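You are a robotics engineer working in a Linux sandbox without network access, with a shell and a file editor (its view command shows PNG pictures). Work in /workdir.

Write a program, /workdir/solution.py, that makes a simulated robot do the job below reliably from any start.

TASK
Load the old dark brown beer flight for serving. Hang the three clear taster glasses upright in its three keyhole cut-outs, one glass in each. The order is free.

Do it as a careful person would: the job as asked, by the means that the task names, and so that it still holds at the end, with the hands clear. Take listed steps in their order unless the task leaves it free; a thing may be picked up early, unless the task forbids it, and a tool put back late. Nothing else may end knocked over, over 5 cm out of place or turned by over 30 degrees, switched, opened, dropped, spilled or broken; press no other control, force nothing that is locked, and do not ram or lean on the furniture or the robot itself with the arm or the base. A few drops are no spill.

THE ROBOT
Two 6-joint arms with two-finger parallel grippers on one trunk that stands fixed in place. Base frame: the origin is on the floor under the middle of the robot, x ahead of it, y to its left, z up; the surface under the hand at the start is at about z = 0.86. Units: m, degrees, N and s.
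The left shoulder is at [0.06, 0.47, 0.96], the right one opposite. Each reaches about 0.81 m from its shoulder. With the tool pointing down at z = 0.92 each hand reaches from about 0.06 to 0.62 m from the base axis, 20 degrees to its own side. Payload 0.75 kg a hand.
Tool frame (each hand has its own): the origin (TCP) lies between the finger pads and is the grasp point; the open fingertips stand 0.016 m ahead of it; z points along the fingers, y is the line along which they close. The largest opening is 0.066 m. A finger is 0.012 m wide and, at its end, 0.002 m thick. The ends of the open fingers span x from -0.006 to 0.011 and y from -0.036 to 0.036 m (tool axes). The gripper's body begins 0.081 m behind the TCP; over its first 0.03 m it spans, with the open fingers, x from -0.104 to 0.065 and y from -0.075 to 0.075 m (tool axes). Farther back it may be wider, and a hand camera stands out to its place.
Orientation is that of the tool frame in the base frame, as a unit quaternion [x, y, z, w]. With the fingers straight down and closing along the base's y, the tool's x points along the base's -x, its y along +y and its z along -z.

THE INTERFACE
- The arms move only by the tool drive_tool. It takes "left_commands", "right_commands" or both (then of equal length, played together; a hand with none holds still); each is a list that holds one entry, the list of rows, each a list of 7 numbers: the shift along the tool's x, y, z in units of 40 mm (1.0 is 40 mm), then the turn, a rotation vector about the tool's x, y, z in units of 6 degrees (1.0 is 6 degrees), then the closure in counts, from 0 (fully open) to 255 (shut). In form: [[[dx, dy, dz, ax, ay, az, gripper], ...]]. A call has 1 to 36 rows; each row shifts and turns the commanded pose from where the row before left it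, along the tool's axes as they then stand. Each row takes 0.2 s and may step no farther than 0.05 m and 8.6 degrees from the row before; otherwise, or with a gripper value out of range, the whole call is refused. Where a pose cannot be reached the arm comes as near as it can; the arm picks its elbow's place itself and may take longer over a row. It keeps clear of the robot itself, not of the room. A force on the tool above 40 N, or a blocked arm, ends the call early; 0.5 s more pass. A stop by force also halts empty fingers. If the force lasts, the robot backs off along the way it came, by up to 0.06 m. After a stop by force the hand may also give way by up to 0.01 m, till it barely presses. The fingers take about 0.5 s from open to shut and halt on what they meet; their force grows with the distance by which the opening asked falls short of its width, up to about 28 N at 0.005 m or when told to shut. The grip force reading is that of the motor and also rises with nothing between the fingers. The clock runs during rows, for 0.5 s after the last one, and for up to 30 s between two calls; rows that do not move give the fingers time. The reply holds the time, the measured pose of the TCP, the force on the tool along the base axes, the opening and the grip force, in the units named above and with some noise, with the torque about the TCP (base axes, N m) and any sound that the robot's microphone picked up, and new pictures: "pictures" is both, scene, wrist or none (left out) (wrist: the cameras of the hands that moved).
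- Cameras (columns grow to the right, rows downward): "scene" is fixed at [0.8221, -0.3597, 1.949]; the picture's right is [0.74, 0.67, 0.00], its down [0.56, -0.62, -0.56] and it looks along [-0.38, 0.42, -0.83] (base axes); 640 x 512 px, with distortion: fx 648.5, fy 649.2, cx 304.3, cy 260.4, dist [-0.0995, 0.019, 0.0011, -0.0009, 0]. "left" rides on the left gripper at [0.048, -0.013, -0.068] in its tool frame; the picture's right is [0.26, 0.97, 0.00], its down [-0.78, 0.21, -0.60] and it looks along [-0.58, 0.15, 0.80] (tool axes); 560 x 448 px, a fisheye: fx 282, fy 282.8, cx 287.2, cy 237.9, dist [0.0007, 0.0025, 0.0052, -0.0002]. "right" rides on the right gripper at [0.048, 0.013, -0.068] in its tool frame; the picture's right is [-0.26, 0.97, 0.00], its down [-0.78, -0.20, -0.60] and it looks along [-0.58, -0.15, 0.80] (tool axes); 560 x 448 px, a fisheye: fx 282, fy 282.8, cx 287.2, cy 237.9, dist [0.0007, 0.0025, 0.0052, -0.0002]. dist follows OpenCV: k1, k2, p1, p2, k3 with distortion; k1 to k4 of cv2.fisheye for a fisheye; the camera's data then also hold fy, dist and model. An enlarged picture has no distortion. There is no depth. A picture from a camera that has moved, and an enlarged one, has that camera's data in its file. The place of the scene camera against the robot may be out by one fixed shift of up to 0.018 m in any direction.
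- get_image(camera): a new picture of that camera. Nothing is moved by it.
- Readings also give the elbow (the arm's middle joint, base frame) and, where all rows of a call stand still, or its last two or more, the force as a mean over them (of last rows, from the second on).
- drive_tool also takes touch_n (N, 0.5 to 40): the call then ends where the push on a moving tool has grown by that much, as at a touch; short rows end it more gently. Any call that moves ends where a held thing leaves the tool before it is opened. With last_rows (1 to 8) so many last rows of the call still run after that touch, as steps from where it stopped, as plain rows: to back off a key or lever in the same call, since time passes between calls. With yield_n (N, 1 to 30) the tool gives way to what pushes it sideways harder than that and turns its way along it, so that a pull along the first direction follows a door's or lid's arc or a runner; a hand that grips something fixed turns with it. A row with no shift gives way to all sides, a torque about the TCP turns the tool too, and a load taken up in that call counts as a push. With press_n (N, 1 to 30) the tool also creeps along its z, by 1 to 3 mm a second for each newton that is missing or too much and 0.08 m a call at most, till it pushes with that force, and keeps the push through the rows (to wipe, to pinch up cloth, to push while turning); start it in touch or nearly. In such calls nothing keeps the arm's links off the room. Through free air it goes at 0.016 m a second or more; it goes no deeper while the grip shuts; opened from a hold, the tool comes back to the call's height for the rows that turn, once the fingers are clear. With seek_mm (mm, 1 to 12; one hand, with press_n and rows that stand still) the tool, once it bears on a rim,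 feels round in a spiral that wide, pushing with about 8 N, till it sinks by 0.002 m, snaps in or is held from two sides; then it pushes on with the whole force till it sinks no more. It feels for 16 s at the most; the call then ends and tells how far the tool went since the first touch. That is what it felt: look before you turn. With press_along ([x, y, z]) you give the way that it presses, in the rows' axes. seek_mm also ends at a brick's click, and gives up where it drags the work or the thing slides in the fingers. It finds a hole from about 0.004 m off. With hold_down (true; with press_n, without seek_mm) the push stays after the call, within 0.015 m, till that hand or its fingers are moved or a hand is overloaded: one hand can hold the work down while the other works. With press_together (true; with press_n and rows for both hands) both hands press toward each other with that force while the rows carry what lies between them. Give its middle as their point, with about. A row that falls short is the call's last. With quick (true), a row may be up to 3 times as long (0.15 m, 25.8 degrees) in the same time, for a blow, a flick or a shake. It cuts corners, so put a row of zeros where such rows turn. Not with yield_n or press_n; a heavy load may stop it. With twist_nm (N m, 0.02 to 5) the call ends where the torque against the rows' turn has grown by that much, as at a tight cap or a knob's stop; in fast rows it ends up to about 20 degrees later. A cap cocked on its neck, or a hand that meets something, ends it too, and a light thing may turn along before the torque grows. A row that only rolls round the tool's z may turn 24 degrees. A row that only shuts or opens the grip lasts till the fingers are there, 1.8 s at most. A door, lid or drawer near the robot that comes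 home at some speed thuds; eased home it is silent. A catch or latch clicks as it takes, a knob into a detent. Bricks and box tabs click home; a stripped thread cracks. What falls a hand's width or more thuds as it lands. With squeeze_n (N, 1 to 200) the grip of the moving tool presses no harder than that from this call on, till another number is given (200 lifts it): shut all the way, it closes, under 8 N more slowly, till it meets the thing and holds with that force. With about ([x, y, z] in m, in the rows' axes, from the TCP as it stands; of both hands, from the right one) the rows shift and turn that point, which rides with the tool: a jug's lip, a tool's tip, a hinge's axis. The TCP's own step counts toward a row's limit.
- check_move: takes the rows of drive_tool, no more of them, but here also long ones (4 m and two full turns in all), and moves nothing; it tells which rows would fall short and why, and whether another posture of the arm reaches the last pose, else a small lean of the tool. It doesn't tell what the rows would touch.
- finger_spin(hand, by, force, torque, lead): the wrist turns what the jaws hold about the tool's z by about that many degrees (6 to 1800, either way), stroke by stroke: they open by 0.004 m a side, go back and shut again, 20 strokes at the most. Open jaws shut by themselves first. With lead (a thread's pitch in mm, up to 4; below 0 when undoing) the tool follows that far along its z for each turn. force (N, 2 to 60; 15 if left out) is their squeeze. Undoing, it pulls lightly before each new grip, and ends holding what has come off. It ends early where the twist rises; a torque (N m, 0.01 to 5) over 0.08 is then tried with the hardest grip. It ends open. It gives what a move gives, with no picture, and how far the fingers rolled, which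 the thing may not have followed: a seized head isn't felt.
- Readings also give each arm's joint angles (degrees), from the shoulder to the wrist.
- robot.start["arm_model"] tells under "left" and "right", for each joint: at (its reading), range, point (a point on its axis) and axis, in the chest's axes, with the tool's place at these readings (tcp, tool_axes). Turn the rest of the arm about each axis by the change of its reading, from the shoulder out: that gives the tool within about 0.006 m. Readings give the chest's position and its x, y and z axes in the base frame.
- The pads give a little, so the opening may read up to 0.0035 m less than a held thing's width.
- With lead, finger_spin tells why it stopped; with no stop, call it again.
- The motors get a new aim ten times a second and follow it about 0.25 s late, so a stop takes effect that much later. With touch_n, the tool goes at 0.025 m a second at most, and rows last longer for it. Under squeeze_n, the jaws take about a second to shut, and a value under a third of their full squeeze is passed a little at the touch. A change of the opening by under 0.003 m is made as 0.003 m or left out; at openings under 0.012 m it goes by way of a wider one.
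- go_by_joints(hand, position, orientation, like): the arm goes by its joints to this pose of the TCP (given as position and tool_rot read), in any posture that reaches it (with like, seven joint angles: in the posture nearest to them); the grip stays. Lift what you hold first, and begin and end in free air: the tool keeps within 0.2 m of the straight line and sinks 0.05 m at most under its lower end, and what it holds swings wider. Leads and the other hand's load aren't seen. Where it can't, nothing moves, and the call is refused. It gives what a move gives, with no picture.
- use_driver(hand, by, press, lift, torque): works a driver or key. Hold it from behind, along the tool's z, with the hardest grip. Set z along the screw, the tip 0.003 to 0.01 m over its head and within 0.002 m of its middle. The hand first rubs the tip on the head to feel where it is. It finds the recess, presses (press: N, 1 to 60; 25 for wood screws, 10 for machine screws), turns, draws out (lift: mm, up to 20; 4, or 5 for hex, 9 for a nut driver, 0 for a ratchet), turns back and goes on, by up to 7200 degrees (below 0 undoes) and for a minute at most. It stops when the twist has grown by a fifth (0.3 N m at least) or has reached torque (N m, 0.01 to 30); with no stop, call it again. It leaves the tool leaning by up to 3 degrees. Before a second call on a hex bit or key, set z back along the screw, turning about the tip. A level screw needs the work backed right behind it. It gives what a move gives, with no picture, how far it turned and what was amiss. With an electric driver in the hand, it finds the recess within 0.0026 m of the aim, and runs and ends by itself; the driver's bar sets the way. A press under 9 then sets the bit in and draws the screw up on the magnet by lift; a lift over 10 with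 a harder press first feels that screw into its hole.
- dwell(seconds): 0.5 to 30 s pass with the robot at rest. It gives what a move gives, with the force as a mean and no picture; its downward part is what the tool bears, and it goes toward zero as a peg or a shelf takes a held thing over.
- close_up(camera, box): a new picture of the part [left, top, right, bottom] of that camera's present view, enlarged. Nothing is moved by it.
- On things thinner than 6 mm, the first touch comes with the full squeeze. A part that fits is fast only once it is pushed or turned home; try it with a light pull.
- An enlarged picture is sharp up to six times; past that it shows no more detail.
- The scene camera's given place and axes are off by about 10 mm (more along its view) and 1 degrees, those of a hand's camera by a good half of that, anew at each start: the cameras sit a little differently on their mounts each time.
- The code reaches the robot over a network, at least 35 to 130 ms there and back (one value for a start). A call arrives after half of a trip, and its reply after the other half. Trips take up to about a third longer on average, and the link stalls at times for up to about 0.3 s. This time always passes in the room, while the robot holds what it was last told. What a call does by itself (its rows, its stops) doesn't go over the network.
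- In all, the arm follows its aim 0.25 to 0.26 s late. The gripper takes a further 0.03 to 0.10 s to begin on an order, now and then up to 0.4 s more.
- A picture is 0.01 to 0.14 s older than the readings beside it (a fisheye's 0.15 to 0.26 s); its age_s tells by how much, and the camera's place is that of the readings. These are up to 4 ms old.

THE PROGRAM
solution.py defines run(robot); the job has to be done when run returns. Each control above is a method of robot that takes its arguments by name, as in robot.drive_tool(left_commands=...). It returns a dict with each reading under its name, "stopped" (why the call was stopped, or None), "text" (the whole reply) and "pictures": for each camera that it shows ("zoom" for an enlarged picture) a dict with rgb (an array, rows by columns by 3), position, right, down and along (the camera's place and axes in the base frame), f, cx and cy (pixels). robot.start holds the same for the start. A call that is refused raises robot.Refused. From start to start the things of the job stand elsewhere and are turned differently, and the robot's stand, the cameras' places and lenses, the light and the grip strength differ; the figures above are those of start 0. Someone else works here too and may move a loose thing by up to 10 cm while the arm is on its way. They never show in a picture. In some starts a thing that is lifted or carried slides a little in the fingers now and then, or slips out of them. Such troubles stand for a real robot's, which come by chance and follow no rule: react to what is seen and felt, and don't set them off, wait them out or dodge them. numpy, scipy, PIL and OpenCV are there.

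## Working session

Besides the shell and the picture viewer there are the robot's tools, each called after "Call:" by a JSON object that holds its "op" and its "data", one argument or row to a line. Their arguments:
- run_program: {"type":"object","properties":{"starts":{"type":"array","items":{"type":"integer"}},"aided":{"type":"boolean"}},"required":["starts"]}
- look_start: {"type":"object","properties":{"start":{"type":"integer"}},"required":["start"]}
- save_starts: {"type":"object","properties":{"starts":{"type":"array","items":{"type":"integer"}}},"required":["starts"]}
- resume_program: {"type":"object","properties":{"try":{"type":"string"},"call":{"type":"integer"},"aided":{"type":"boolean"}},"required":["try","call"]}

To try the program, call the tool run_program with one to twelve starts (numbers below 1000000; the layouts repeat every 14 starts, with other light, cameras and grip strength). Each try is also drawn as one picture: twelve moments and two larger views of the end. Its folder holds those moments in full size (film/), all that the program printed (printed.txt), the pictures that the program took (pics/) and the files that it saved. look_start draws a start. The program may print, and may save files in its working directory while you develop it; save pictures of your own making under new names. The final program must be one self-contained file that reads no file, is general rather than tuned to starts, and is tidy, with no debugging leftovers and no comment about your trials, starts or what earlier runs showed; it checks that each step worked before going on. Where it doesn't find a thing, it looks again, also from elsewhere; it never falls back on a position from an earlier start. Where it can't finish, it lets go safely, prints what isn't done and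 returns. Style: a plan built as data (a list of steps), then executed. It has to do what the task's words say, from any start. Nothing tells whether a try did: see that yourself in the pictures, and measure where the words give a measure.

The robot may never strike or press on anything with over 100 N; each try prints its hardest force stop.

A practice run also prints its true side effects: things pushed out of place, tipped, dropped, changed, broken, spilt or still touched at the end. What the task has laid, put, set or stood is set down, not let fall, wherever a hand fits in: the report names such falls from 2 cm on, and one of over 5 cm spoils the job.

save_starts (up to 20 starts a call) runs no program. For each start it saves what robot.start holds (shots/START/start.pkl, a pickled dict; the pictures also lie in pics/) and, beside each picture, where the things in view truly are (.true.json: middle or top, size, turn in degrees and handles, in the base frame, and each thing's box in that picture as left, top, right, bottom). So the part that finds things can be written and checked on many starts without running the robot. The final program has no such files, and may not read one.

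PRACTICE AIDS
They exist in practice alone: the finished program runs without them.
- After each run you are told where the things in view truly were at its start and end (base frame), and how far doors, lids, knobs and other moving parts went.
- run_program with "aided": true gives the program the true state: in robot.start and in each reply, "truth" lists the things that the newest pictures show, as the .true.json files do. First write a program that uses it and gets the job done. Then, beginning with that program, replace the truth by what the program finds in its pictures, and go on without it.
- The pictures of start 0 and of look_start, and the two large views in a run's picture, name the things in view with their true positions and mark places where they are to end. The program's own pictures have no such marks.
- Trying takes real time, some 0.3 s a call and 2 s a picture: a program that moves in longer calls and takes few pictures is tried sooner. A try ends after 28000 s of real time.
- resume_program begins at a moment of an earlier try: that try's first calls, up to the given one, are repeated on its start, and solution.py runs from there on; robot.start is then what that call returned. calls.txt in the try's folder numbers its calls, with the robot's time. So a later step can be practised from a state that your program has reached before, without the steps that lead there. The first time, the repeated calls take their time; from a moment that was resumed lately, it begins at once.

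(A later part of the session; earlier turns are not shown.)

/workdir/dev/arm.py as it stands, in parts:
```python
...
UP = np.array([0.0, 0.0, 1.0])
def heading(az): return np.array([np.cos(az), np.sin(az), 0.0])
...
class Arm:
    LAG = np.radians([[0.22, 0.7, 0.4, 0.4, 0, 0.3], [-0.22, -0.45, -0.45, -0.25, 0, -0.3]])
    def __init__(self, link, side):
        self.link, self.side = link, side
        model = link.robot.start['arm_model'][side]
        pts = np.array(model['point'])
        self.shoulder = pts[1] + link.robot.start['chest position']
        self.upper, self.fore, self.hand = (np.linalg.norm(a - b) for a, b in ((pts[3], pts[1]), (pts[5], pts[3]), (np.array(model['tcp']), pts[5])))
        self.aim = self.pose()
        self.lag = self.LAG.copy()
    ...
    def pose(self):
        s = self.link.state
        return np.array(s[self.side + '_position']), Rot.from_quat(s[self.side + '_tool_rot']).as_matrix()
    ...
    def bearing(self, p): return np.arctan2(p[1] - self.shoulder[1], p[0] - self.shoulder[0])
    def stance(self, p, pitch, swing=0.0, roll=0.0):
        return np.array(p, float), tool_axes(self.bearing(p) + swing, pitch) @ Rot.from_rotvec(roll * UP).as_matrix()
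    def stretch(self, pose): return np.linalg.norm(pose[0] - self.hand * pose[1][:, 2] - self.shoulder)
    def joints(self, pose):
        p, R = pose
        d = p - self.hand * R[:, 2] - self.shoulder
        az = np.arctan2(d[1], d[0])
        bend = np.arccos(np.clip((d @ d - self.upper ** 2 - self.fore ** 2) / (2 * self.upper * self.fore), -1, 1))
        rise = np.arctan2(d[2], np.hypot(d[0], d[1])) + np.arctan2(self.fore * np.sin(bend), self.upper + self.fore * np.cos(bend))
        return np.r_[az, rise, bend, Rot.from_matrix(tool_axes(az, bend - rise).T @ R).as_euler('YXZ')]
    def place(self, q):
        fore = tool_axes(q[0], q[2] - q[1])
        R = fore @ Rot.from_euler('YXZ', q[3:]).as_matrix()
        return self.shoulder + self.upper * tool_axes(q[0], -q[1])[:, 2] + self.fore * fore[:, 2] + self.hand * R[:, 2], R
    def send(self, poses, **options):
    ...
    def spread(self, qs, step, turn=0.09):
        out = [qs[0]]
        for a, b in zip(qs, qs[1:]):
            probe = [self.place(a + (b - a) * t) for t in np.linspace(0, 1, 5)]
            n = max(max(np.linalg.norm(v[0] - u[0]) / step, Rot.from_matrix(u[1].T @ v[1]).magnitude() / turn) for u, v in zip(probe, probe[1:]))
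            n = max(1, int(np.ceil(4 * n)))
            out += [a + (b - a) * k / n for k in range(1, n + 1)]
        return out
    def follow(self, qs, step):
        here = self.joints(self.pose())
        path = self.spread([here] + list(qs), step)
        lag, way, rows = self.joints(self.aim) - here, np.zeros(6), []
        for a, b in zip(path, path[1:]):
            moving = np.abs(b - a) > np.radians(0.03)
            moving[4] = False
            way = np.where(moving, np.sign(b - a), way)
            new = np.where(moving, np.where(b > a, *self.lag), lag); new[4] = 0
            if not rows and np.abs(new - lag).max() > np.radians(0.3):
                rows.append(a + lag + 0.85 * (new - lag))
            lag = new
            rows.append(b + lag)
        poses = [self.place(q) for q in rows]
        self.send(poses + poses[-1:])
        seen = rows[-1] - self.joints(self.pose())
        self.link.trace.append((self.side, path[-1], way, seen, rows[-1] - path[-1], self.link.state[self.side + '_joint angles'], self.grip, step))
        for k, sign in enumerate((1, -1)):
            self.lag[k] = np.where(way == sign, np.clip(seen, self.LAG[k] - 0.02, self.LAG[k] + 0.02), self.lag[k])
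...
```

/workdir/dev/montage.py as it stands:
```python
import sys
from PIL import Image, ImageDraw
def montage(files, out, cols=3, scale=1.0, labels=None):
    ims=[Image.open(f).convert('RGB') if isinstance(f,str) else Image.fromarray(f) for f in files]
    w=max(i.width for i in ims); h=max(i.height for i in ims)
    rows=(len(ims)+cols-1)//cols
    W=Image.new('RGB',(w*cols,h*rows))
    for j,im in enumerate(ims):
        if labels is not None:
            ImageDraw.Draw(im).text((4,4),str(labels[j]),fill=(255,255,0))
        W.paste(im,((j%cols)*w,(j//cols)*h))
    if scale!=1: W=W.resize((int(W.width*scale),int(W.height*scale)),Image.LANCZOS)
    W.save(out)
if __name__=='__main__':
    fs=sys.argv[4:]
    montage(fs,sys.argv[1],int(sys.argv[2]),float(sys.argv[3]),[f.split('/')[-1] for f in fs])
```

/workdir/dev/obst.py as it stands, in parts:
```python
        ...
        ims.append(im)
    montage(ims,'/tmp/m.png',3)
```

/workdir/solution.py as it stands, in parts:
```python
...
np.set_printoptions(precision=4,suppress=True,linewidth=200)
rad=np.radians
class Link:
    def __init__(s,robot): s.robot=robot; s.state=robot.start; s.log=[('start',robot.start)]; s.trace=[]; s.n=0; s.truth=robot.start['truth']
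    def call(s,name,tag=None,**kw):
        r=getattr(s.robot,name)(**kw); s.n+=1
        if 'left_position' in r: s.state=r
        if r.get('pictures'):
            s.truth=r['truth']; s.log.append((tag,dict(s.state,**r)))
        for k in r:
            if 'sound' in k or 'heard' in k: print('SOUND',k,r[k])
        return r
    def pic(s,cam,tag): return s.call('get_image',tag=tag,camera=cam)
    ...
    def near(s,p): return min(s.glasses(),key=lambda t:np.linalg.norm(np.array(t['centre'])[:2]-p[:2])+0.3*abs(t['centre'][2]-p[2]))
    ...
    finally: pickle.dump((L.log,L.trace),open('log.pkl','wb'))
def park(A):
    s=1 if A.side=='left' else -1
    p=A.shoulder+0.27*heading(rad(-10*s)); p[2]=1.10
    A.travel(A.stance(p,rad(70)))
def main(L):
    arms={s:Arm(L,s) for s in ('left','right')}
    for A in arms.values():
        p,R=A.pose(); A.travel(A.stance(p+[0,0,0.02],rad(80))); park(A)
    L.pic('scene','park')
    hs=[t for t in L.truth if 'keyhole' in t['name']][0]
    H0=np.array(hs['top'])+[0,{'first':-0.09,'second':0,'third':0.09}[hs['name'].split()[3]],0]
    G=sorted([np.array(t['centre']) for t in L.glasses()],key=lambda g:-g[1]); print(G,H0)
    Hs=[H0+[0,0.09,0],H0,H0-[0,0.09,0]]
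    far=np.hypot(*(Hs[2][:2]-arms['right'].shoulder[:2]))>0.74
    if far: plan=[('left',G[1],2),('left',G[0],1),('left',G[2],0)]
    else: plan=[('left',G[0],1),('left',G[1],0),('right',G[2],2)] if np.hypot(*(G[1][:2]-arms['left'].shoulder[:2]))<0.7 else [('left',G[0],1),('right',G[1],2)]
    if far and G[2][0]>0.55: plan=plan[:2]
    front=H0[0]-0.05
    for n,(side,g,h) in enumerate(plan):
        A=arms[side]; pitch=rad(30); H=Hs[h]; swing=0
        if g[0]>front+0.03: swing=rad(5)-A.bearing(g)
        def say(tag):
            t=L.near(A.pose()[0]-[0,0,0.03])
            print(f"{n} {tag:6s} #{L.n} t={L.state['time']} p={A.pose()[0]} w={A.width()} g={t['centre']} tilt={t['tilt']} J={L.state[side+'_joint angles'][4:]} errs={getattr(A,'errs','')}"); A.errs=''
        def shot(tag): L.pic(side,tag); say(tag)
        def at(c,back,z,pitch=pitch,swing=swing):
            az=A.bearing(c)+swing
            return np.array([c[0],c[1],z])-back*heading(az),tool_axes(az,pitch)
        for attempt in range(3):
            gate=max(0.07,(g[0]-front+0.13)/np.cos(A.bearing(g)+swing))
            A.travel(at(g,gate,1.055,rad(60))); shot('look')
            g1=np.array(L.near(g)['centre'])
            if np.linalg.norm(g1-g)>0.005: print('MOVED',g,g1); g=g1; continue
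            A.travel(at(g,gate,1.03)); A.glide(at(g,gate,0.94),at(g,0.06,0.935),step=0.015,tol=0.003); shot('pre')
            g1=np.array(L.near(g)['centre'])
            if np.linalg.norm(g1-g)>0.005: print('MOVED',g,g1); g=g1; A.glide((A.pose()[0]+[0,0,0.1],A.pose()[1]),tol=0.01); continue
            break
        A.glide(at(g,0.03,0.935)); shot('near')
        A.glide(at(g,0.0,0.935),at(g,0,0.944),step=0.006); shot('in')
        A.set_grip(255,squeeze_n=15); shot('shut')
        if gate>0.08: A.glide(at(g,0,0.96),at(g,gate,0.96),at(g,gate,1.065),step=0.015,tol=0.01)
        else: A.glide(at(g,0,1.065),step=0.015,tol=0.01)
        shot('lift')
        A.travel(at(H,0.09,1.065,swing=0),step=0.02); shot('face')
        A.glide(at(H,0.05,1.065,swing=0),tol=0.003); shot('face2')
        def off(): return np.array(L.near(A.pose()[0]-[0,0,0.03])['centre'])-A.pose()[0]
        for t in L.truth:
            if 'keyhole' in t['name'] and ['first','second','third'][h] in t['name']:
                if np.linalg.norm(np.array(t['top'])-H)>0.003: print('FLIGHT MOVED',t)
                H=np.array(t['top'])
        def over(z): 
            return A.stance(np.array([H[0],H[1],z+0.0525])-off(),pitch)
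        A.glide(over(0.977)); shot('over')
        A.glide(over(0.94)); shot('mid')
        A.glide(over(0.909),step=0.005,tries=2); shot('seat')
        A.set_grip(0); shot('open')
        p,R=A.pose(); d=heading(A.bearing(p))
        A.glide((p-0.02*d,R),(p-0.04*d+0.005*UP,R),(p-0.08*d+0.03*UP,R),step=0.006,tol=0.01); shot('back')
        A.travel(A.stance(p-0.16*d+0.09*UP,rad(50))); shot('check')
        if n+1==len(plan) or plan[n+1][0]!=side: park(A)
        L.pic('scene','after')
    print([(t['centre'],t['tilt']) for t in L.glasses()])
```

View /workdir/runs/004_start1/film.png

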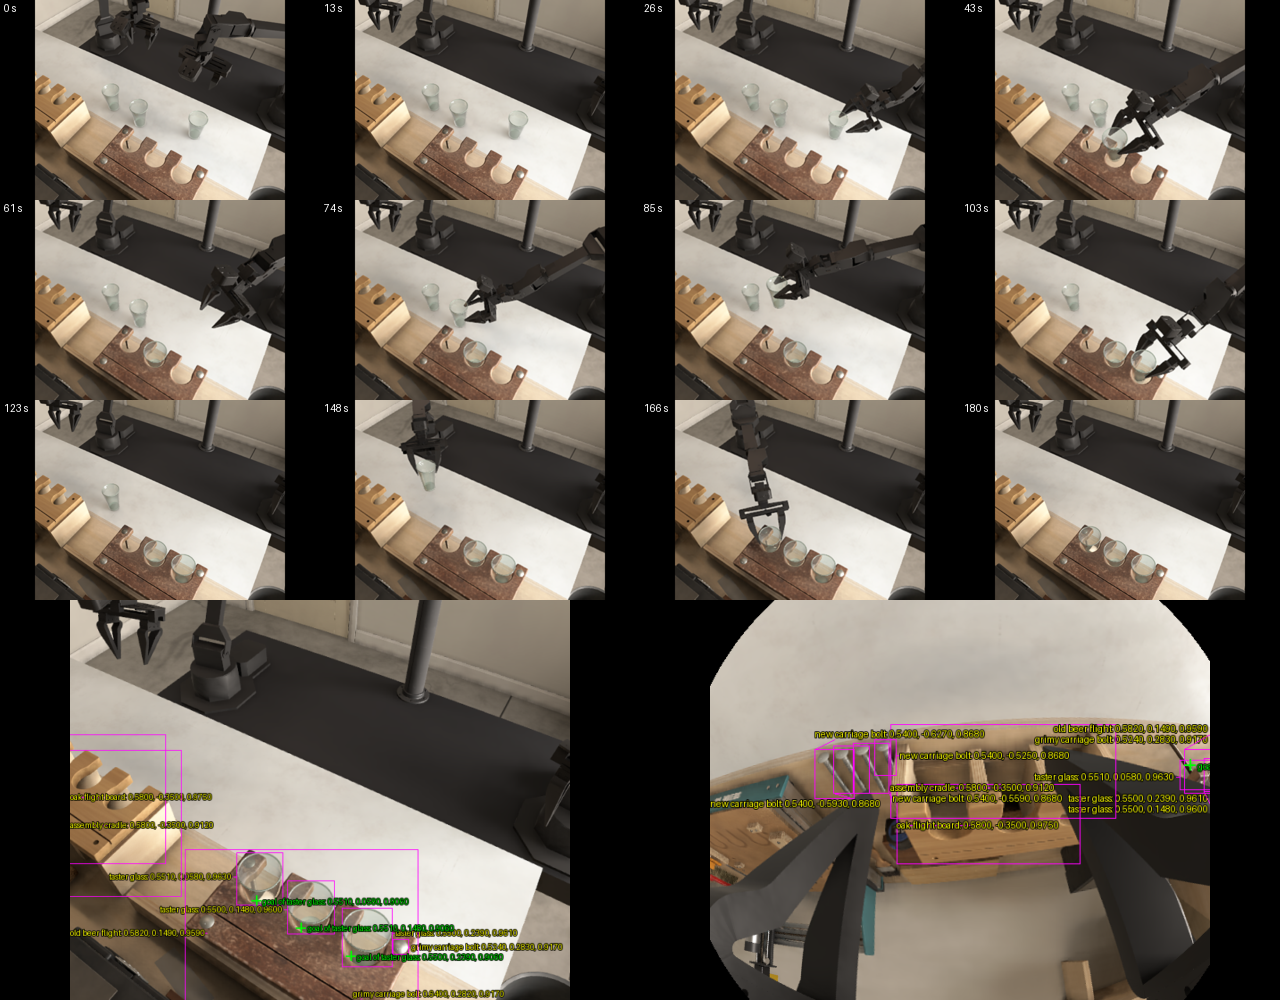

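```bash
cd /workdir; python3 - <<'EOF'
s=open('dev/arm.py').read()
s=s.replace("as_euler('YXZ')","as_euler('ZYZ')").replace("from_euler('YXZ'","from_euler('ZYZ'")
s=s.replace("LAG = np.radians([[0.22, 0.7, 0.4, 0.4, 0, 0.3], [-0.22, -0.45, -0.45, -0.25, 0, -0.3]])","LAG = np.radians([[0.15, 1.6, 0.0, 0.3, 0.2, 0.2], [-0.15, -0.2, -0.9, -0.3, -0.4, -0.2]])")
i=s.index("    def follow")
s=s[:i]+'''    def leap(self, pose):
        self.link.call('go_by_joints', hand=self.side, position=pose[0].tolist(), orientation=Rot.from_matrix(pose[1]).as_quat().tolist(), like=self.link.state[self.side + '_joint angles'])
        self.aim = pose
        print('leap', self.side, np.round((self.pose()[0]-pose[0])*1000,1), np.degrees(self.joints(pose)-self.joints(self.pose())).round(2), self.link.state[self.side + '_ft_force'], self.link.state['time'])
    def follow(self, qs, step):
        here = self.joints(self.pose())
        path = self.spread([here] + list(qs), step)
        lag, way, rows = self.joints(self.aim) - here, np.zeros(6), []
        for a, b in zip(path, path[1:]):
            moving = np.abs(b - a) > np.radians(0.03)
            way = np.where(moving, np.sign(b - a), way)
            new = np.where(moving, np.where(b > a, *self.lag), lag)
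            if not rows and np.abs(new - lag).max() > np.radians(0.3):
                rows.append(a + lag + 0.85 * (new - lag))
            lag = new
            rows.append(b + lag)
        poses = [self.place(q) for q in rows]
        self.send(poses + poses[-1:])
        seen = rows[-1] - self.joints(self.pose())
        self.link.trace.append((self.side, path[-1], way, seen, rows[-1] - path[-1], self.link.state[self.side + '_joint angles'], self.grip, step, here, self.link.state[self.side + '_ft_force'], self.link.state[self.side + '_ft_torque']))
        for k, sign in enumerate((1, -1)):
            learn = (way == sign) & np.array([1, 1, 1, 0, 1, 0], bool)
            self.lag[k] = np.where(learn, np.clip(seen, self.LAG[k] - 0.025, self.LAG[k] + 0.025), self.lag[k])
    def travel(self, *poses, step=0.025):
        self.follow([self.joints(p) for p in poses], step)
    def glide(self, *goals, step=0.008, tol=0.001, tries=4):
        qs, (p, R) = [], self.pose()
        for p1, R1 in goals:
            n = max(1, int(np.ceil(np.linalg.norm(p1 - p) / step * 1.05)))
            turn = Rot.from_matrix(R.T @ R1).as_rotvec()
            qs += [self.joints((p + (p1 - p) * t, R @ Rot.from_rotvec(turn * t).as_matrix())) for t in np.arange(1, n + 1) / n]
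            p, R = p1, R1
        self.follow(qs, step)
        errs=[np.round((self.pose()[0] - p)*1000,1).tolist()]
        for _ in range(tries):
            q, miss = self.joints(self.pose()), p - self.pose()[0]
            J = np.stack([self.place(q + 1e-4 * e)[0] - self.place(q)[0] for e in np.eye(6)[:3]], 1) / 1e-4
            dq = np.linalg.solve(J, miss)
            dq[np.abs(dq) * np.linalg.norm(J, axis=0) < tol * np.array([0.7, 1.5, 1.0])] = 0
            if not dq.any() or np.linalg.norm(miss) < tol: break
            self.follow([q + np.r_[dq, 0, 0, 0]], step); errs.append(np.round((self.pose()[0] - p)*1000,1).tolist())
        self.errs=errs
    def set_grip(self, closure, **options):
        self.grip = closure
        self.send([self.aim] * 4, **options)
'''
open('dev/arm.py','w').write(s)
s=open('solution.py').read()
s=s.replace("""            if 'sound' in k or 'heard' in k: print('SOUND',k,r[k])""","""            if k not in KNOWN and not k.startswith(('left_','right_','left joints','right joints')): print('EXTRA',s.n,k,r[k])
        if name=='drive_tool':
            for line in r['text'].split('\\n'):
                if line.split(':')[0] not in r: print('LINE',s.n,line)""")
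s=s.replace("rad=np.radians","rad=np.radians\nKNOWN=('stopped','text','time','chest position','chest axes','truth','pictures')")
s=s.replace("def park(A):","def park(A,first=False):").replace("    A.travel(A.stance(p,rad(70)))","    (A.leap if first else A.travel)(A.stance(p,rad(70)))")
s=s.replace("p,R=A.pose(); A.travel(A.stance(p+[0,0,0.02],rad(80))); park(A)","park(A,True)")
s=s.replace("H=Hs[h]; swing=0\n","H=Hs[h]; SW=swing=rad(18 if side=='left' else -18)\n").replace("swing=0)","swing=SW)")
s=s.replace("return A.stance(np.array([H[0],H[1],z+0.0525])-off(),pitch)","return A.stance(np.array([H[0],H[1],z+0.0525])-off(),pitch,SW)")
s=s.replace("d=heading(A.bearing(p))","d=heading(A.bearing(p)+SW)").replace("0.09*UP,rad(50))","0.09*UP,rad(50),SW)")
s=s.replace("        for attempt in range(3):","        while A.stretch(at(H,0,1.065,pitch,SW))>0.595 and pitch>rad(15): pitch-=rad(2.5)\n        at.__defaults__=(pitch,swing); print('pitch',np.degrees(pitch))\n        for attempt in range(3):")
open('solution.py','w').write(s)
EOF
```

```text
(no output)
```

Call:
{"op": "run_program", "data": {
  "starts": [0],
  "aided": true
}}

```text
start 0: the program ran to its end; ended at 13 s after 12 calls; force stops 1, the hardest at 40 N; side effects: glass is still touched; picture: runs/005_start0/film.png
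truly, at the start (base frame, m): taster glass middle [0.443, 0.336, 0.913], turned 38.0 degrees; old beer flight first keyhole top [0.602, 0.19, 0.906], turned -90.0 degrees; taster glass middle [0.394, 0.067, 0.913], turned 132.0 degrees; old beer flight second keyhole top [0.602, 0.1, 0.906], turned -90.0 degrees; taster glass middle [0.457, -0.13, 0.913], turned -159.0 degrees; old beer flight third keyhole top [0.601, 0.01, 0.906], turned -90.0 degrees; grimy carriage bolt middle [0.577, 0.234, 0.917], turned -90.0 degrees; small-headed carriage bolt middle [0.575, -0.033, 0.917], turned -90.0 degrees; old beer flight middle [0.633, 0.1, 0.959], turned -90.0 degrees; grimy carriage bolt middle [0.693, 0.233, 0.917], turned -90.0 degrees; top tool drawer middle [0.452, 0.069, 0.713], slid to 0.0 (shut 0.0, open 0.36)
truly, at the end (base frame, m): taster glass middle [0.372, 0.286, 0.913], turned 40.0 degrees; taster glass middle [0.394, 0.067, 0.913], turned 132.0 degrees; old beer flight second keyhole top [0.602, 0.1, 0.906], turned -90.0 degrees; taster glass middle [0.457, -0.13, 0.913], turned -159.0 degrees; old beer flight third keyhole top [0.601, 0.01, 0.906], turned -90.0 degrees; grimy carriage bolt middle [0.577, 0.234, 0.917], turned -90.0 degrees; work light button middle [0.51, 0.418, 1.153], slid to -0.0 (shut 0.0, open 0.002); grimy carriage bolt middle [0.693, 0.233, 0.917], turned -90.0 degrees; oak flight board middle [0.63, -0.4, 0.975], turned -90.0 degrees; old beer flight middle [0.633, 0.1, 0.959], turned -90.0 degrees; assembly cradle middle [0.63, -0.4, 0.912], turned -90.0 degrees; top tool drawer middle [0.452, 0.069, 0.713], slid to 0.0 (shut 0.0, open 0.36); new carriage bolt middle [0.59, -0.575, 0.868], turned -90.0 degrees; new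 carriage bolt middle [0.59, -0.609, 0.868], turned -90.0 degrees; new carriage bolt middle [0.59, -0.643, 0.868], turned -90.0 degrees; small-headed carriage bolt middle [0.575, -0.033, 0.917], turned -90.0 degrees
truly, parts that move: top tool drawer slides from 0 (shut) to 360 (open) mm: 0 at the start, 0 to 0 on the way, 0 at the end; top supply drawer slides from 0 (shut) to 360 (open) mm: 0 at the start, 0 to 0 on the way, 0 at the end; work light button slides from 0 (shut) to 2 (open) mm: -0 at the start, -0 to -0 on the way, -0 at the end
2  0.23  0.05 -0.41 -0.01] [8.0, 2.7, 7.9] 3.2
EXTRA 3 taken 
[array([0.443, 0.336, 0.913]), array([0.394, 0.067, 0.913]), array([ 0.457, -0.13 ,  0.913])] [0.602 0.1   0.906]
pitch 29.999999999999996
EXTRA 5 taken 
0 look   #5 t=5.2 p=[0.3738 0.3383 1.0535] w=0.066 g=[0.443, 0.336, 0.913] tilt=0 J=[-17.3, 57.7, 35.7] errs=
EXTRA 7 stops so far 1, the hardest at 40 N
EXTRA 7 stopped in row 10 (left hand) the force on the tool passed its limit at 40 N (the readings are from after the stop); the commanded pose is now the measured one
STOPPED time: 10.3
left_position: [0.3846, 0.3313, 0.9667]
left_tool_rot: [-0.021, 0.848, -0.035, 0.529]
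left_ft_force: [12.1, -6.9, -3.9]
left_ft_torque: [-0.1, 0.22, -0.28]
left_width: 0.066
left_finger_force: 0.1
left_joint angles: [42.1, -14.5, 0.0, 149.1, -106.6, 36.9, 135.7]
left_elbow: [0.0472, 0.4821, 1.265]
right_position: [0.3271, -0.4228, 1.0938]
right_tool_rot: [-0.087, 0.983, 0.014, 0.161]
right_ft_force: [-1.8, -2.1, -2.5]
right_ft_torque: [0.06, -0.11, 0.04]
right_width: 0.066
right_finger_force: 0.1
right_joint angles: [10.0, -28.5, 0.0, 112.5, 0.0, 77.4, -0.1]
right_elbow: [-0.0291, -0.486, 1.2519]
left joints allow a turn about the tool's z of: [310.0, -40.0]
chest position: [-0.0001, 0.0, 0.9602]
chest axes: [[1.0, 0.0, 0.0], [0.0, 1.0, 0.0], [0.0, 0.0, 1.0]]
stops so far: 1, the hardest at 40 N
stopped in row 10 (left hand): the force on the tool passed its limit at 40 N (the readings are from after the stop); the commanded pose is now the measured one
EXTRA 8 taken 
[{'name': 'taster glass', 'centre': [0.373, 0.285, 0.913], 'size': [0.067, 0.065, 0.105], 'yaw': 40.0, 'tilt': 2, 'foot_top_z': [0.859, 0.967]}, {'name': 'taster glass', 'centre': [0.394, 0.067, 0.913], 'size': [0.067, 0.065, 0.105], 'yaw': 132.0, 'tilt': 0, 'foot_top_z': [0.86, 0.965]}, {'name': 'taster glass', 'centre': [0.457, -0.13, 0.913], 'size': [0.067, 0.065, 0.105], 'yaw': -159.0, 'tilt': 0, 'foot_top_z': [0.86, 0.965]}]
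EXTRA 9 stops so far 1, the hardest at 40 N
EXTRA 10 taken 
EXTRA 11 taken 
EXTRA 12 taken 
[{'name': 'taster glass', 'centre': [0.372, 0.286, 0.913], 'size': [0.067, 0.065, 0.105], 'yaw': 40.0, 'tilt': 2, 'foot_top_z': [0.859, 0.967]}, {'name': 'taster glass', 'centre': [0.394, 0.067, 0.913], 'size': [0.067, 0.065, 0.105], 'yaw': 132.0, 'tilt': 0, 'foot_top_z': [0.86, 0.965]}, {'name': 'taster glass', 'centre': [0.457, -0.13, 0.913], 'size': [0.067, 0.065, 0.105], 'yaw': -159.0, 'tilt': 0, 'foot_top_z': [0.86, 0.965]}]
```

View /workdir/runs/005_start0/film.png

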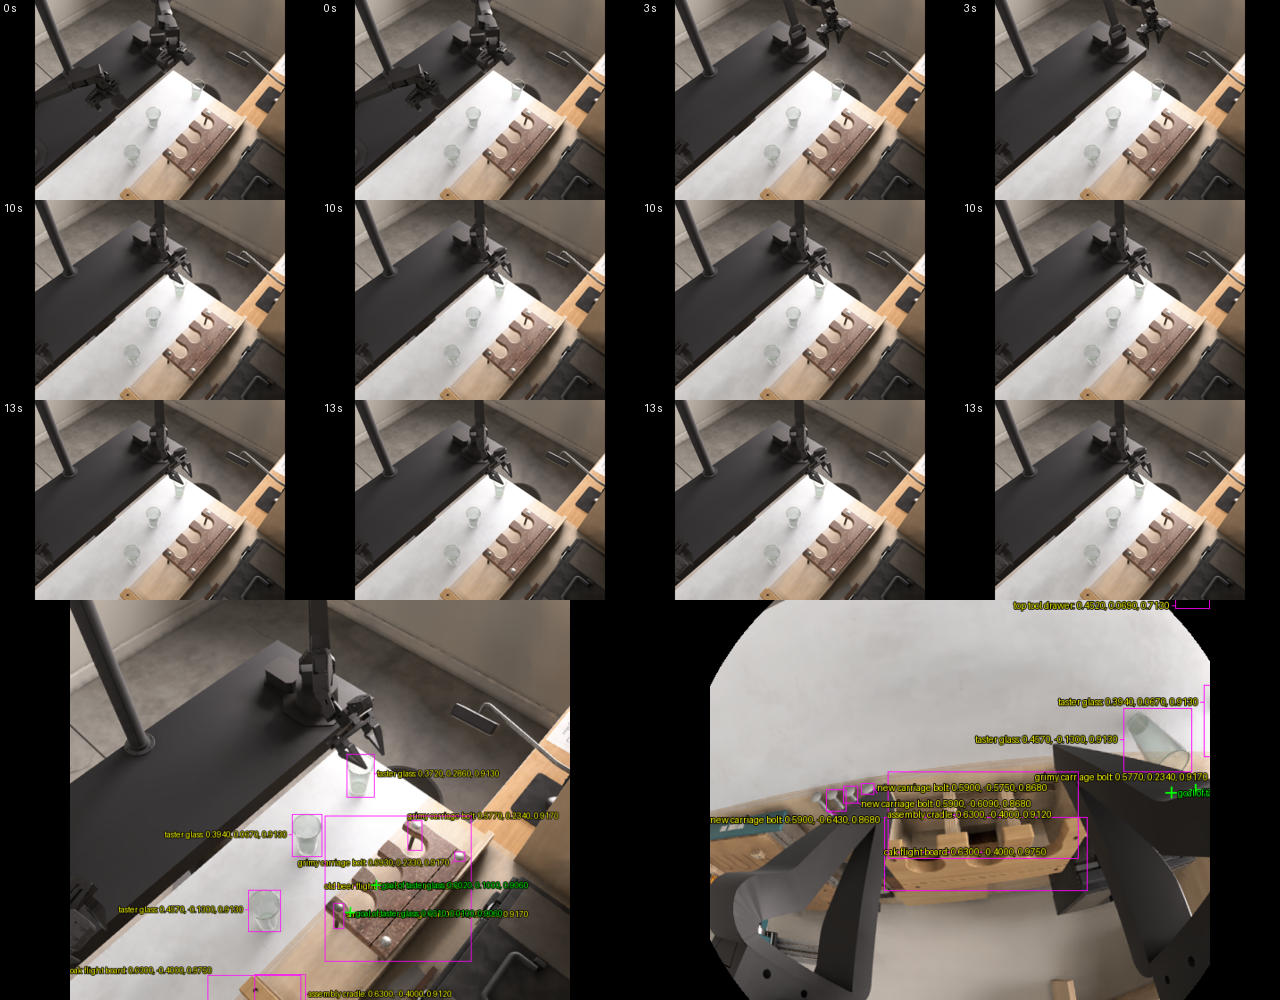

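```bash
cd /workdir; cat runs/005_start0/calls.txt; head -5 runs/005_start0/printed.txt; ls runs/005_start0/film
```

```text
1 1.4 s go_by_joints
2 3.2 s go_by_joints
3 3.2 s get_image
4 5.2 s drive_tool
5 5.2 s get_image
6 7.8 s drive_tool
7 10.3 s drive_tool
8 10.4 s get_image
9 12.9 s dwell
10 13.0 s get_image
11 13.0 s get_image
12 13.1 s get_image
leap left [ 2.  -1.1 -4.8] [ 0.12  1.28  0.29  0.06 -0.51  0.23] [8.5, -3.4, 8.2] 1.4
leap right [ 2.   1.3 -4.8] [-0.23  1.22  0.23  0.05 -0.41 -0.01] [8.0, 2.7, 7.9] 3.2
EXTRA 3 taken 
[array([0.443, 0.336, 0.913]), array([0.394, 0.067, 0.913]), array([ 0.457, -0.13 ,  0.913])] [0.602 0.1   0.906]
pitch 29.999999999999996
00_0s.png
01_0s.png
02_3s.png
03_3s.png
04_10s.png
05_10s.png
06_10s.png
07_10s.png
08_13s.png
09_13s.png
10_13s.png
11_13s.png
```

```bash
cd /workdir; python3 - <<'EOF'
s=open('solution.py').read()
s=s.replace("'truth','pictures')","'truth','pictures','taken','stops so far')")
i=s.index("        for attempt in range(3):"); j=s.index("        A.glide(at(g,0.03,0.935)); shot('near')")
s=s[:i]+'''        for attempt in range(4):
            gate=max(0.075,(g[0]-front+0.13)/np.cos(A.bearing(g)+swing))
            A.travel(at(g,gate,1.055,rad(60))); shot('look')
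            for tag,back,z in (('look',0,0),('d1',gate,1.015),('d2',gate,0.99),('d3',gate,0.965),('pre',0.06,0.935),('near',0.03,0.935)):
                if z:
                    if tag=='d1': A.travel(at(g,back,z))
                    elif tag=='pre' and gate>0.08: A.glide(at(g,gate,0.94),at(g,back,z),step=0.012,tol=0.002)
                    else: A.glide(at(g,back,z),step=0.012,tol=0.001 if tag=='near' else 0.002 if tag=='pre' else 0.01)
                    shot(tag)
                g1=np.array(L.near(g)['centre'])
                if np.linalg.norm(g1-g)>0.005:
                    print('MOVED',g,g1); g=g1; p,R=A.pose(); A.glide((np.r_[p[:2],1.05],R),tol=0.01); L.pic('scene','moved'); g=np.array(L.near(g)['centre']); print(g); break
            else: break
'''+s[j:].replace("        A.glide(at(g,0.03,0.935)); shot('near')\n","")
s=s.replace("def say(tag):\n            t=L.near(A.pose()[0]-[0,0,0.03])","def say(tag):\n            t=L.near(A.pose()[0]-[0,0,0.03]+0.03*A.pose()[1][:,2])")
open('solution.py','w').write(s)
EOF
```

```text
(no output)
```

Call:
{"op": "run_program", "data": {
  "starts": [0],
  "aided": true
}}

```text
start 0: the program ran to its end; ended at 182 s after 154 calls; force stops 0; side effects: none; picture: runs/006_start0/film.png
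truly, at the start (base frame, m): taster glass middle [0.443, 0.336, 0.913], turned 38.0 degrees; old beer flight first keyhole top [0.602, 0.19, 0.906], turned -90.0 degrees; taster glass middle [0.394, 0.067, 0.913], turned 132.0 degrees; old beer flight second keyhole top [0.602, 0.1, 0.906], turned -90.0 degrees; taster glass middle [0.457, -0.13, 0.913], turned -159.0 degrees; old beer flight third keyhole top [0.601, 0.01, 0.906], turned -90.0 degrees; grimy carriage bolt middle [0.577, 0.234, 0.917], turned -90.0 degrees; small-headed carriage bolt middle [0.575, -0.033, 0.917], turned -90.0 degrees; old beer flight middle [0.633, 0.1, 0.959], turned -90.0 degrees; grimy carriage bolt middle [0.693, 0.233, 0.917], turned -90.0 degrees; top tool drawer middle [0.452, 0.069, 0.713], slid to 0.0 (shut 0.0, open 0.36)
truly, at the end (base frame, m): taster glass middle [0.6, 0.186, 0.961], turned 132.0 degrees; old beer flight first keyhole top [0.601, 0.185, 0.906], turned -90.0 degrees; taster glass middle [0.602, 0.095, 0.963], turned 11.0 degrees; old beer flight second keyhole top [0.602, 0.095, 0.906], turned -90.0 degrees; taster glass middle [0.601, 0.004, 0.96], turned 179.0 degrees; old beer flight third keyhole top [0.602, 0.005, 0.906], turned -90.0 degrees; oak flight board middle [0.63, -0.4, 0.975], turned -90.0 degrees; assembly cradle middle [0.63, -0.4, 0.912], turned -90.0 degrees; grimy carriage bolt middle [0.576, 0.229, 0.917], turned -90.0 degrees; new carriage bolt middle [0.59, -0.575, 0.868], turned -90.0 degrees; new carriage bolt middle [0.59, -0.609, 0.868], turned -90.0 degrees; new carriage bolt middle [0.59, -0.643, 0.868], turned -90.0 degrees; top supply drawer middle [0.452, -0.549, 0.713], slid to 0.0 (shut 0.0, open 0.36); new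 carriage bolt middle [0.59, -0.677, 0.868], turned -90.0 degrees
truly, parts that move: top tool drawer slides from 0 (shut) to 360 (open) mm: 0 at the start, 0 to 0 on the way, 0 at the end; top supply drawer slides from 0 (shut) to 360 (open) mm: 0 at the start, 0 to 0 on the way, 0 at the end; work light button slides from 0 (shut) to 2 (open) mm: -0 at the start, -0 to -0 on the way, -0 at the end; first toolbox latch turns from 0 (shut) to 80 (open) degrees: -0 at the start, -0 to -0 on the way, -0 at the end; second toolbox latch turns from 0 (shut) to 80 (open) degrees: -0 at the start, -0 to -0 on the way, -0 at the end; toolbox handle turns from 0 (shut) to 90 (open) degrees: -0 at the start, -0 to -0 on the way, -0 at the end
 w=0.066 g=[0.457, -0.13, 0.913] tilt=0 J=[-88.5, 28.8, 105.2] errs=
2 d2     #104 t=121.6 p=[ 0.3864 -0.1556  0.9886] w=0.066 g=[0.457, -0.13, 0.913] tilt=0 J=[-98.7, 29.0, 116.5] errs=[[-1.3, 3.2, -1.4]]
2 d3     #106 t=123.2 p=[ 0.3899 -0.1599  0.9663] w=0.066 g=[0.457, -0.13, 0.913] tilt=0 J=[-107.0, 31.4, 126.6] errs=[[2.2, -1.1, 1.3]]
2 pre    #109 t=126.0 p=[ 0.4012 -0.1532  0.9337] w=0.066 g=[0.457, -0.13, 0.913] tilt=0 J=[-117.4, 31.6, 137.4] errs=[[0.9, 2.3, 3.5], [-0.4, -0.2, -1.3]]
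2 near   #115 t=132.1 p=[ 0.4286 -0.1415  0.9333] w=0.066 g=[0.46, -0.132, 0.913] tilt=3 J=[-117.6, 29.3, 135.5] errs=[[-1.5, 0.0, -0.8], [0.0, 1.5, -0.4], [1.6, -0.4, -0.5], [-2.2, 1.3, -2.6], [-0.7, 0.0, -1.7]]
2 in     #121 t=139.2 p=[ 0.4564 -0.1281  0.9457] w=0.066 g=[0.472, -0.131, 0.913] tilt=0 J=[-113.2, 25.7, 128.5] errs=[[0.5, -2.0, -3.3], [0.6, -2.0, 0.5], [0.5, 0.8, -1.4], [-1.6, 0.8, -0.4], [-0.6, 1.9, 1.7]]
2 shut   #123 t=140.8 p=[ 0.457  -0.1285  0.9464] w=0.0598 g=[0.473, -0.133, 0.914] tilt=3 J=[-112.5, 25.7, 128.3] errs=
2 lift   #125 t=143.6 p=[ 0.459  -0.1336  1.0592] w=0.0622 g=[0.467, -0.138, 1.015] tilt=12 J=[-65.5, 26.6, 76.4] errs=[[2.0, -3.6, -5.8]]
2 face   #127 t=146.0 p=[ 0.5198 -0.0243  1.0576] w=0.0619 g=[0.528, -0.028, 1.013] tilt=12 J=[-51.7, 31.7, 61.5] errs=
2 face2  #130 t=149.2 p=[ 0.5553 -0.0097  1.0667] w=0.0619 g=[0.555, -0.015, 1.024] tilt=24 J=[-42.3, 34.5, 50.1] errs=[[-2.6, -0.6, 2.2], [-0.9, 0.3, 1.7]]
2 over   #136 t=156.3 p=[0.6009 0.014  1.0658] w=0.0619 g=[0.596, 0.007, 1.026] tilt=32 J=[-29.9, 44.6, 33.6] errs=[[0.5, -0.3, -7.6], [1.6, -0.8, 6.1], [1.3, -0.7, 1.3], [0.7, -0.5, -10.2], [-1.4, -0.3, -6.4]]
2 mid    #142 t=162.4 p=[0.6062 0.0153 1.0318] w=0.0619 g=[0.602, 0.009, 0.993] tilt=33 J=[-34.9, 38.1, 41.6] errs=[[-1.2, 3.1, 1.6], [-1.2, 3.0, 0.4], [-1.2, 2.3, 0.6], [-1.5, 1.9, 0.4], [-0.7, -0.7, -0.5]]
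2 seat   #146 t=168.4 p=[0.6081 0.0135 1.0097] w=0.0609 g=[0.604, 0.007, 0.98] tilt=34 J=[-41.1, 32.9, 46.9] errs=[[3.5, -2.7, 15.8], [2.2, -2.3, 14.3], [1.9, -1.8, 9.4]]
2 open   #148 t=170.0 p=[0.6043 0.0174 0.9871] w=0.066 g=[0.604, 0.006, 0.979] tilt=34 J=[-41.2, 32.8, 47.2] errs=
2 back   #150 t=174.5 p=[ 0.5258 -0.0164  1.009 ] w=0.066 g=[0.601, 0.004, 0.96] tilt=2 J=[-56.4, 29.7, 65.7] errs=[[-5.3, -1.5, -8.1]]
2 check  #152 t=176.7 p=[ 0.4541 -0.0468  1.0717] w=0.066 g=[0.601, 0.004, 0.96] tilt=2 J=[-17.3, 55.4, 28.0] errs=
[([0.6, 0.186, 0.961], 5), ([0.602, 0.095, 0.963], 3), ([0.601, 0.004, 0.96], 2)]
```

```bash
cd /workdir; cut -c1-220 runs/006_start0/printed.txt | head -48
```

```text
leap left [ 2.2 -1.6 -5. ] [ 0.27  1.11  0.06 -0.02 -0.11  0.39] [8.4, -3.4, 8.1] 1.4
leap right [ 1.5  1.6 -4.6] [-0.27  1.13  0.2  -0.02 -0.46 -0.27] [8.0, 2.7, 7.9] 3.2
[array([0.443, 0.336, 0.913]), array([0.394, 0.067, 0.913]), array([ 0.457, -0.13 ,  0.913])] [0.602 0.1   0.906]
pitch 29.999999999999996
0 look   #5 t=5.2 p=[0.3683 0.3378 1.0536] w=0.066 g=[0.443, 0.336, 0.913] tilt=0 J=[-17.6, 58.2, 36.8] errs=
0 d1     #7 t=7.8 p=[0.3694 0.3373 1.0215] w=0.066 g=[0.443, 0.336, 0.913] tilt=0 J=[-76.1, 37.1, 97.4] errs=
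0 d2     #9 t=9.4 p=[0.3661 0.3372 0.988 ] w=0.066 g=[0.443, 0.336, 0.913] tilt=0 J=[-85.0, 35.9, 108.8] errs=[[-1.9, -0.5, -2.0]]
0 d3     #11 t=11.1 p=[0.3677 0.3373 0.9652] w=0.066 g=[0.443, 0.336, 0.913] tilt=0 J=[-94.6, 35.6, 120.0] errs=[[-0.3, -0.4, 0.2]]
0 pre    #13 t=12.7 p=[0.3834 0.3357 0.9336] w=0.066 g=[0.443, 0.336, 0.913] tilt=0 J=[-109.4, 36.3, 136.0] errs=[[0.4, -1.6, -1.4]]
0 near   #18 t=17.6 p=[0.413  0.3372 0.9337] w=0.066 g=[0.443, 0.336, 0.913] tilt=0 J=[-114.8, 31.7, 137.4] errs=[[1.5, 1.7, 3.3], [1.0, -0.2, 2.0], [-1.3, -0.2, -1.4], [-0.0, 0.5, -1.3]]
0 in     #21 t=21.3 p=[0.4432 0.3357 0.9446] w=0.066 g=[0.448, 0.334, 0.913] tilt=1 J=[-113.7, 28.5, 133.1] errs=[[0.4, -0.9, -2.4], [0.2, -0.3, 0.6]]
0 shut   #23 t=23.2 p=[0.4431 0.336  0.9448] w=0.0592 g=[0.448, 0.332, 0.914] tilt=3 J=[-114.1, 28.5, 133.7] errs=
0 lift   #25 t=26.0 p=[0.44   0.3353 1.061 ] w=0.0592 g=[0.449, 0.33, 1.036] tilt=3 J=[-61.9, 29.5, 75.1] errs=[[-3.0, -0.7, -4.0]]
0 face   #27 t=29.9 p=[0.5166 0.1212 1.0541] w=0.0585 g=[0.524, 0.11, 1.031] tilt=2 J=[-55.2, 30.9, 66.9] errs=
0 face2  #30 t=33.3 p=[0.5547 0.1151 1.0638] w=0.0585 g=[0.563, 0.105, 1.041] tilt=2 J=[-47.8, 31.6, 57.7] errs=[[1.0, -0.8, 3.8], [0.7, 1.1, -1.2]]
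0 over   #33 t=36.5 p=[0.5935 0.11   1.0522] w=0.0585 g=[0.602, 0.1, 1.03] tilt=2 J=[-44.0, 30.8, 52.8] errs=[[-3.0, 2.1, -2.3], [-0.2, -0.1, -0.1]]
0 mid    #39 t=43.0 p=[0.5937 0.1106 1.012 ] w=0.0585 g=[0.602, 0.1, 0.989] tilt=2 J=[-53.1, 26.2, 63.0] errs=[[0.0, 1.7, -1.9], [-0.3, -0.8, -0.7], [0.0, -1.0, 0.0], [-0.3, 1.1, -4.3], [0.2, 0.6, -2.7]]
0 seat   #43 t=47.3 p=[0.5952 0.1099 0.9869] w=0.0585 g=[0.603, 0.099, 0.963] tilt=3 J=[-62.8, 23.6, 72.9] errs=[[1.8, -0.1, 6.5], [1.7, -0.8, 2.8], [1.5, -0.7, 2.4]]
0 open   #45 t=49.8 p=[0.5954 0.1099 0.9871] w=0.066 g=[0.603, 0.099, 0.963] tilt=3 J=[-63.4, 23.6, 73.4] errs=
0 back   #47 t=54.2 p=[0.515  0.1294 1.0056] w=0.066 g=[0.603, 0.099, 0.963] tilt=3 J=[-70.3, 26.2, 83.1] errs=[[-3.5, -2.4, -11.5]]
0 check  #49 t=56.6 p=[0.4412 0.1544 1.0802] w=0.066 g=[0.394, 0.067, 0.913] tilt=0 J=[-20.0, 48.8, 32.2] errs=
pitch 29.999999999999996
1 look   #52 t=58.7 p=[0.329  0.1095 1.0542] w=0.066 g=[0.394, 0.067, 0.913] tilt=0 J=[-15.1, 58.7, 31.3] errs=
1 d1     #54 t=61.7 p=[0.3297 0.1066 1.0141] w=0.066 g=[0.394, 0.067, 0.913] tilt=0 J=[-79.4, 28.2, 96.0] errs=
1 d2     #56 t=63.3 p=[0.3279 0.1067 0.9907] w=0.066 g=[0.394, 0.067, 0.913] tilt=0 J=[-89.7, 27.7, 107.7] errs=[[-2.7, -0.4, 0.7]]
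1 d3     #58 t=64.9 p=[0.3294 0.1094 0.9633] w=0.066 g=[0.394, 0.067, 0.913] tilt=0 J=[-99.6, 28.6, 118.9] errs=[[-1.2, 2.3, -1.7]]
1 pre    #61 t=67.9 p=[0.3445 0.0995 0.9335] w=0.066 g=[0.394, 0.067, 0.913] tilt=0 J=[-111.4, 28.9, 131.1] errs=[[-0.1, -3.0, 1.2], [1.2, 0.4, -1.5]]
1 near   #67 t=73.8 p=[0.3688 0.0829 0.9361] w=0.066 g=[0.394, 0.067, 0.913] tilt=0 J=[-110.2, 25.8, 127.9] errs=[[-0.8, 1.1, -3.3], [0.1, -0.6, -1.2], [0.1, -0.6, -1.1], [0.4, -0.6, 0.8], [0.1, -0.1, 1.1]]
1 in     #70 t=77.3 p=[0.3945 0.0676 0.9444] w=0.066 g=[0.4, 0.057, 0.913] tilt=2 J=[-104.7, 24.3, 120.3] errs=[[0.1, 0.8, -2.6], [0.5, 0.6, 0.4]]
1 shut   #72 t=79.2 p=[0.3941 0.0666 0.9463] w=0.0581 g=[0.399, 0.054, 0.914] tilt=5 J=[-104.7, 23.9, 120.3] errs=
1 lift   #74 t=82.0 p=[0.3946 0.0685 1.0627] w=0.0581 g=[0.402, 0.054, 1.036] tilt=5 J=[-57.2, 27.6, 68.1] errs=[[0.6, 1.5, -2.3]]
1 face   #76 t=85.0 p=[0.5114 0.2041 1.0594] w=0.0568 g=[0.525, 0.195, 1.032] tilt=5 J=[-59.9, 30.8, 72.6] errs=
1 face2  #78 t=87.2 p=[0.5531 0.1995 1.0642] w=0.0568 g=[0.568, 0.191, 1.038] tilt=4 J=[-55.2, 29.6, 66.4] errs=[[0.4, 1.4, -0.8]]
1 over   #80 t=89.0 p=[0.5869 0.1974 1.0548] w=0.0568 g=[0.602, 0.189, 1.029] tilt=4 J=[-51.9, 27.9, 61.9] errs=[[-0.2, -0.1, -0.9]]
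1 mid    #86 t=95.8 p=[0.5856 0.1953 1.0186] w=0.0568 g=[0.599, 0.186, 0.992] tilt=4 J=[-62.4, 24.0, 73.4] errs=[[0.3, 0.8, -2.1], [-0.6, 0.5, -2.8], [-0.2, -1.9, 1.2], [1.4, 1.0, 1.1], [-1.3, -2.1, 0.3]]
1 seat   #90 t=100.4 p=[0.5897 0.1992 0.9893] w=0.0564 g=[0.602, 0.19, 0.961] tilt=6 J=[-72.8, 22.6, 84.5] errs=[[-0.5, 1.3, 2.1], [0.9, 1.0, 1.3], [1.1, 0.9, 1.2]]
1 open   #92 t=102.9 p=[0.59   0.1992 0.99  ] w=0.066 g=[0.602, 0.19, 0.961] tilt=6 J=[-73.7, 22.6, 85.6] errs=
1 back   #94 t=107.3 p=[0.5114 0.2115 1.0252] w=0.066 g=[0.602, 0.19, 0.961] tilt=6 J=[-74.3, 26.3, 88.7] errs=[[0.4, -0.3, 5.2]]
1 check  #96 t=109.8 p=[0.4297 0.2251 1.0785] w=0.066 g=[0.602, 0.19, 0.961] tilt=6 J=[-20.8, 48.8, 33.7] errs=
pitch 27.499999999999996
2 look   #100 t=116.8 p=[ 0.3885 -0.1599  1.0532] w=0.066 g=[0.457, -0.13, 0.913] tilt=0 J=[-15.3, 57.5, 31.6] errs=
2 d1     #102 t=120.0 p=[ 0.3865 -0.1576  1.0152] w=0.066 g=[0.457, -0.13, 0.913] tilt=0 J=[-88.5, 28.8, 105.2] errs=
2 d2     #104 t=121.6 p=[ 0.3864 -0.1556  0.9886] w=0.066 g=[0.457, -0.13, 0.913] tilt=0 J=[-98.7, 29.0, 116.5] errs=[[-1.3, 3.2, -1.4]]
2 d3     #106 t=123.2 p=[ 0.3899 -0.1599  0.9663] w=0.066 g=[0.457, -0.13, 0.913] tilt=0 J=[-107.0, 31.4, 126.6] errs=[[2.2, -1.1, 1.3]]
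2 pre    #109 t=126.0 p=[ 0.4012 -0.1532  0.9337] w=0.066 g=[0.457, -0.13, 0.913] tilt=0 J=[-117.4, 31.6, 137.4] errs=[[0.9, 2.3, 3.5], [-0.4, -0.2, -1.3]]
2 near   #115 t=132.1 p=[ 0.4286 -0.1415  0.9333] w=0.066 g=[0.46, -0.132, 0.913] tilt=3 J=[-117.6, 29.3, 135.5] errs=[[-1.5, 0.0, -0.8], [0.0, 1.5, -0.4], [1.6, -0.4, -0.5], [-2.2, 1.3, -2.6], [-0.7, 0.0, -1.7]]
2 in     #121 t=139.2 p=[ 0.4564 -0.1281  0.9457] w=0.066 g=[0.472, -0.131, 0.913] tilt=0 J=[-113.2, 25.7, 128.5] errs=[[0.5, -2.0, -3.3], [0.6, -2.0, 0.5], [0.5, 0.8, -1.4], [-1.6, 0.8, -0.4], [-0.6, 1.9, 1.7]]
2 shut   #123 t=140.8 p=[ 0.457  -0.1285  0.9464] w=0.0598 g=[0.473, -0.133, 0.914] tilt=3 J=[-112.5, 25.7, 128.3] errs=
```

```bash
cd /workdir; cat > dev/view1.py <<'EOF'
import sys; sys.path.insert(0,'dev')
from geo import *
from montage import montage
ims=[]
for run,idx in (('006_start0',(('pre',0),('near',2),('face',1))),('004_start1',(('pre',1),('look',2),('face2',0)))):
    log,tr=pickle.load(open(f'runs/{run}/log.pkl','rb'))
    for tag,n in idx:
        r=[r for t,r in log if t==tag][n]; p=list(r['pictures'].values())[0]
        im=p['rgb']; f=im.astype(np.float32)
        g=(f[...,1]-0.5*(f[...,0]+f[...,2]))/(f.mean(-1)+25); g=cv2.GaussianBlur(g,(0,0),0.8)
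        ims+= [im, np.repeat(np.clip(128+(g-np.median(g))*2000,0,255).astype(np.uint8)[...,None],3,-1)]
montage(ims,'/tmp/m.png',4,0.88)
EOF
python3 dev/view1.py
```

```text
(no output)
```

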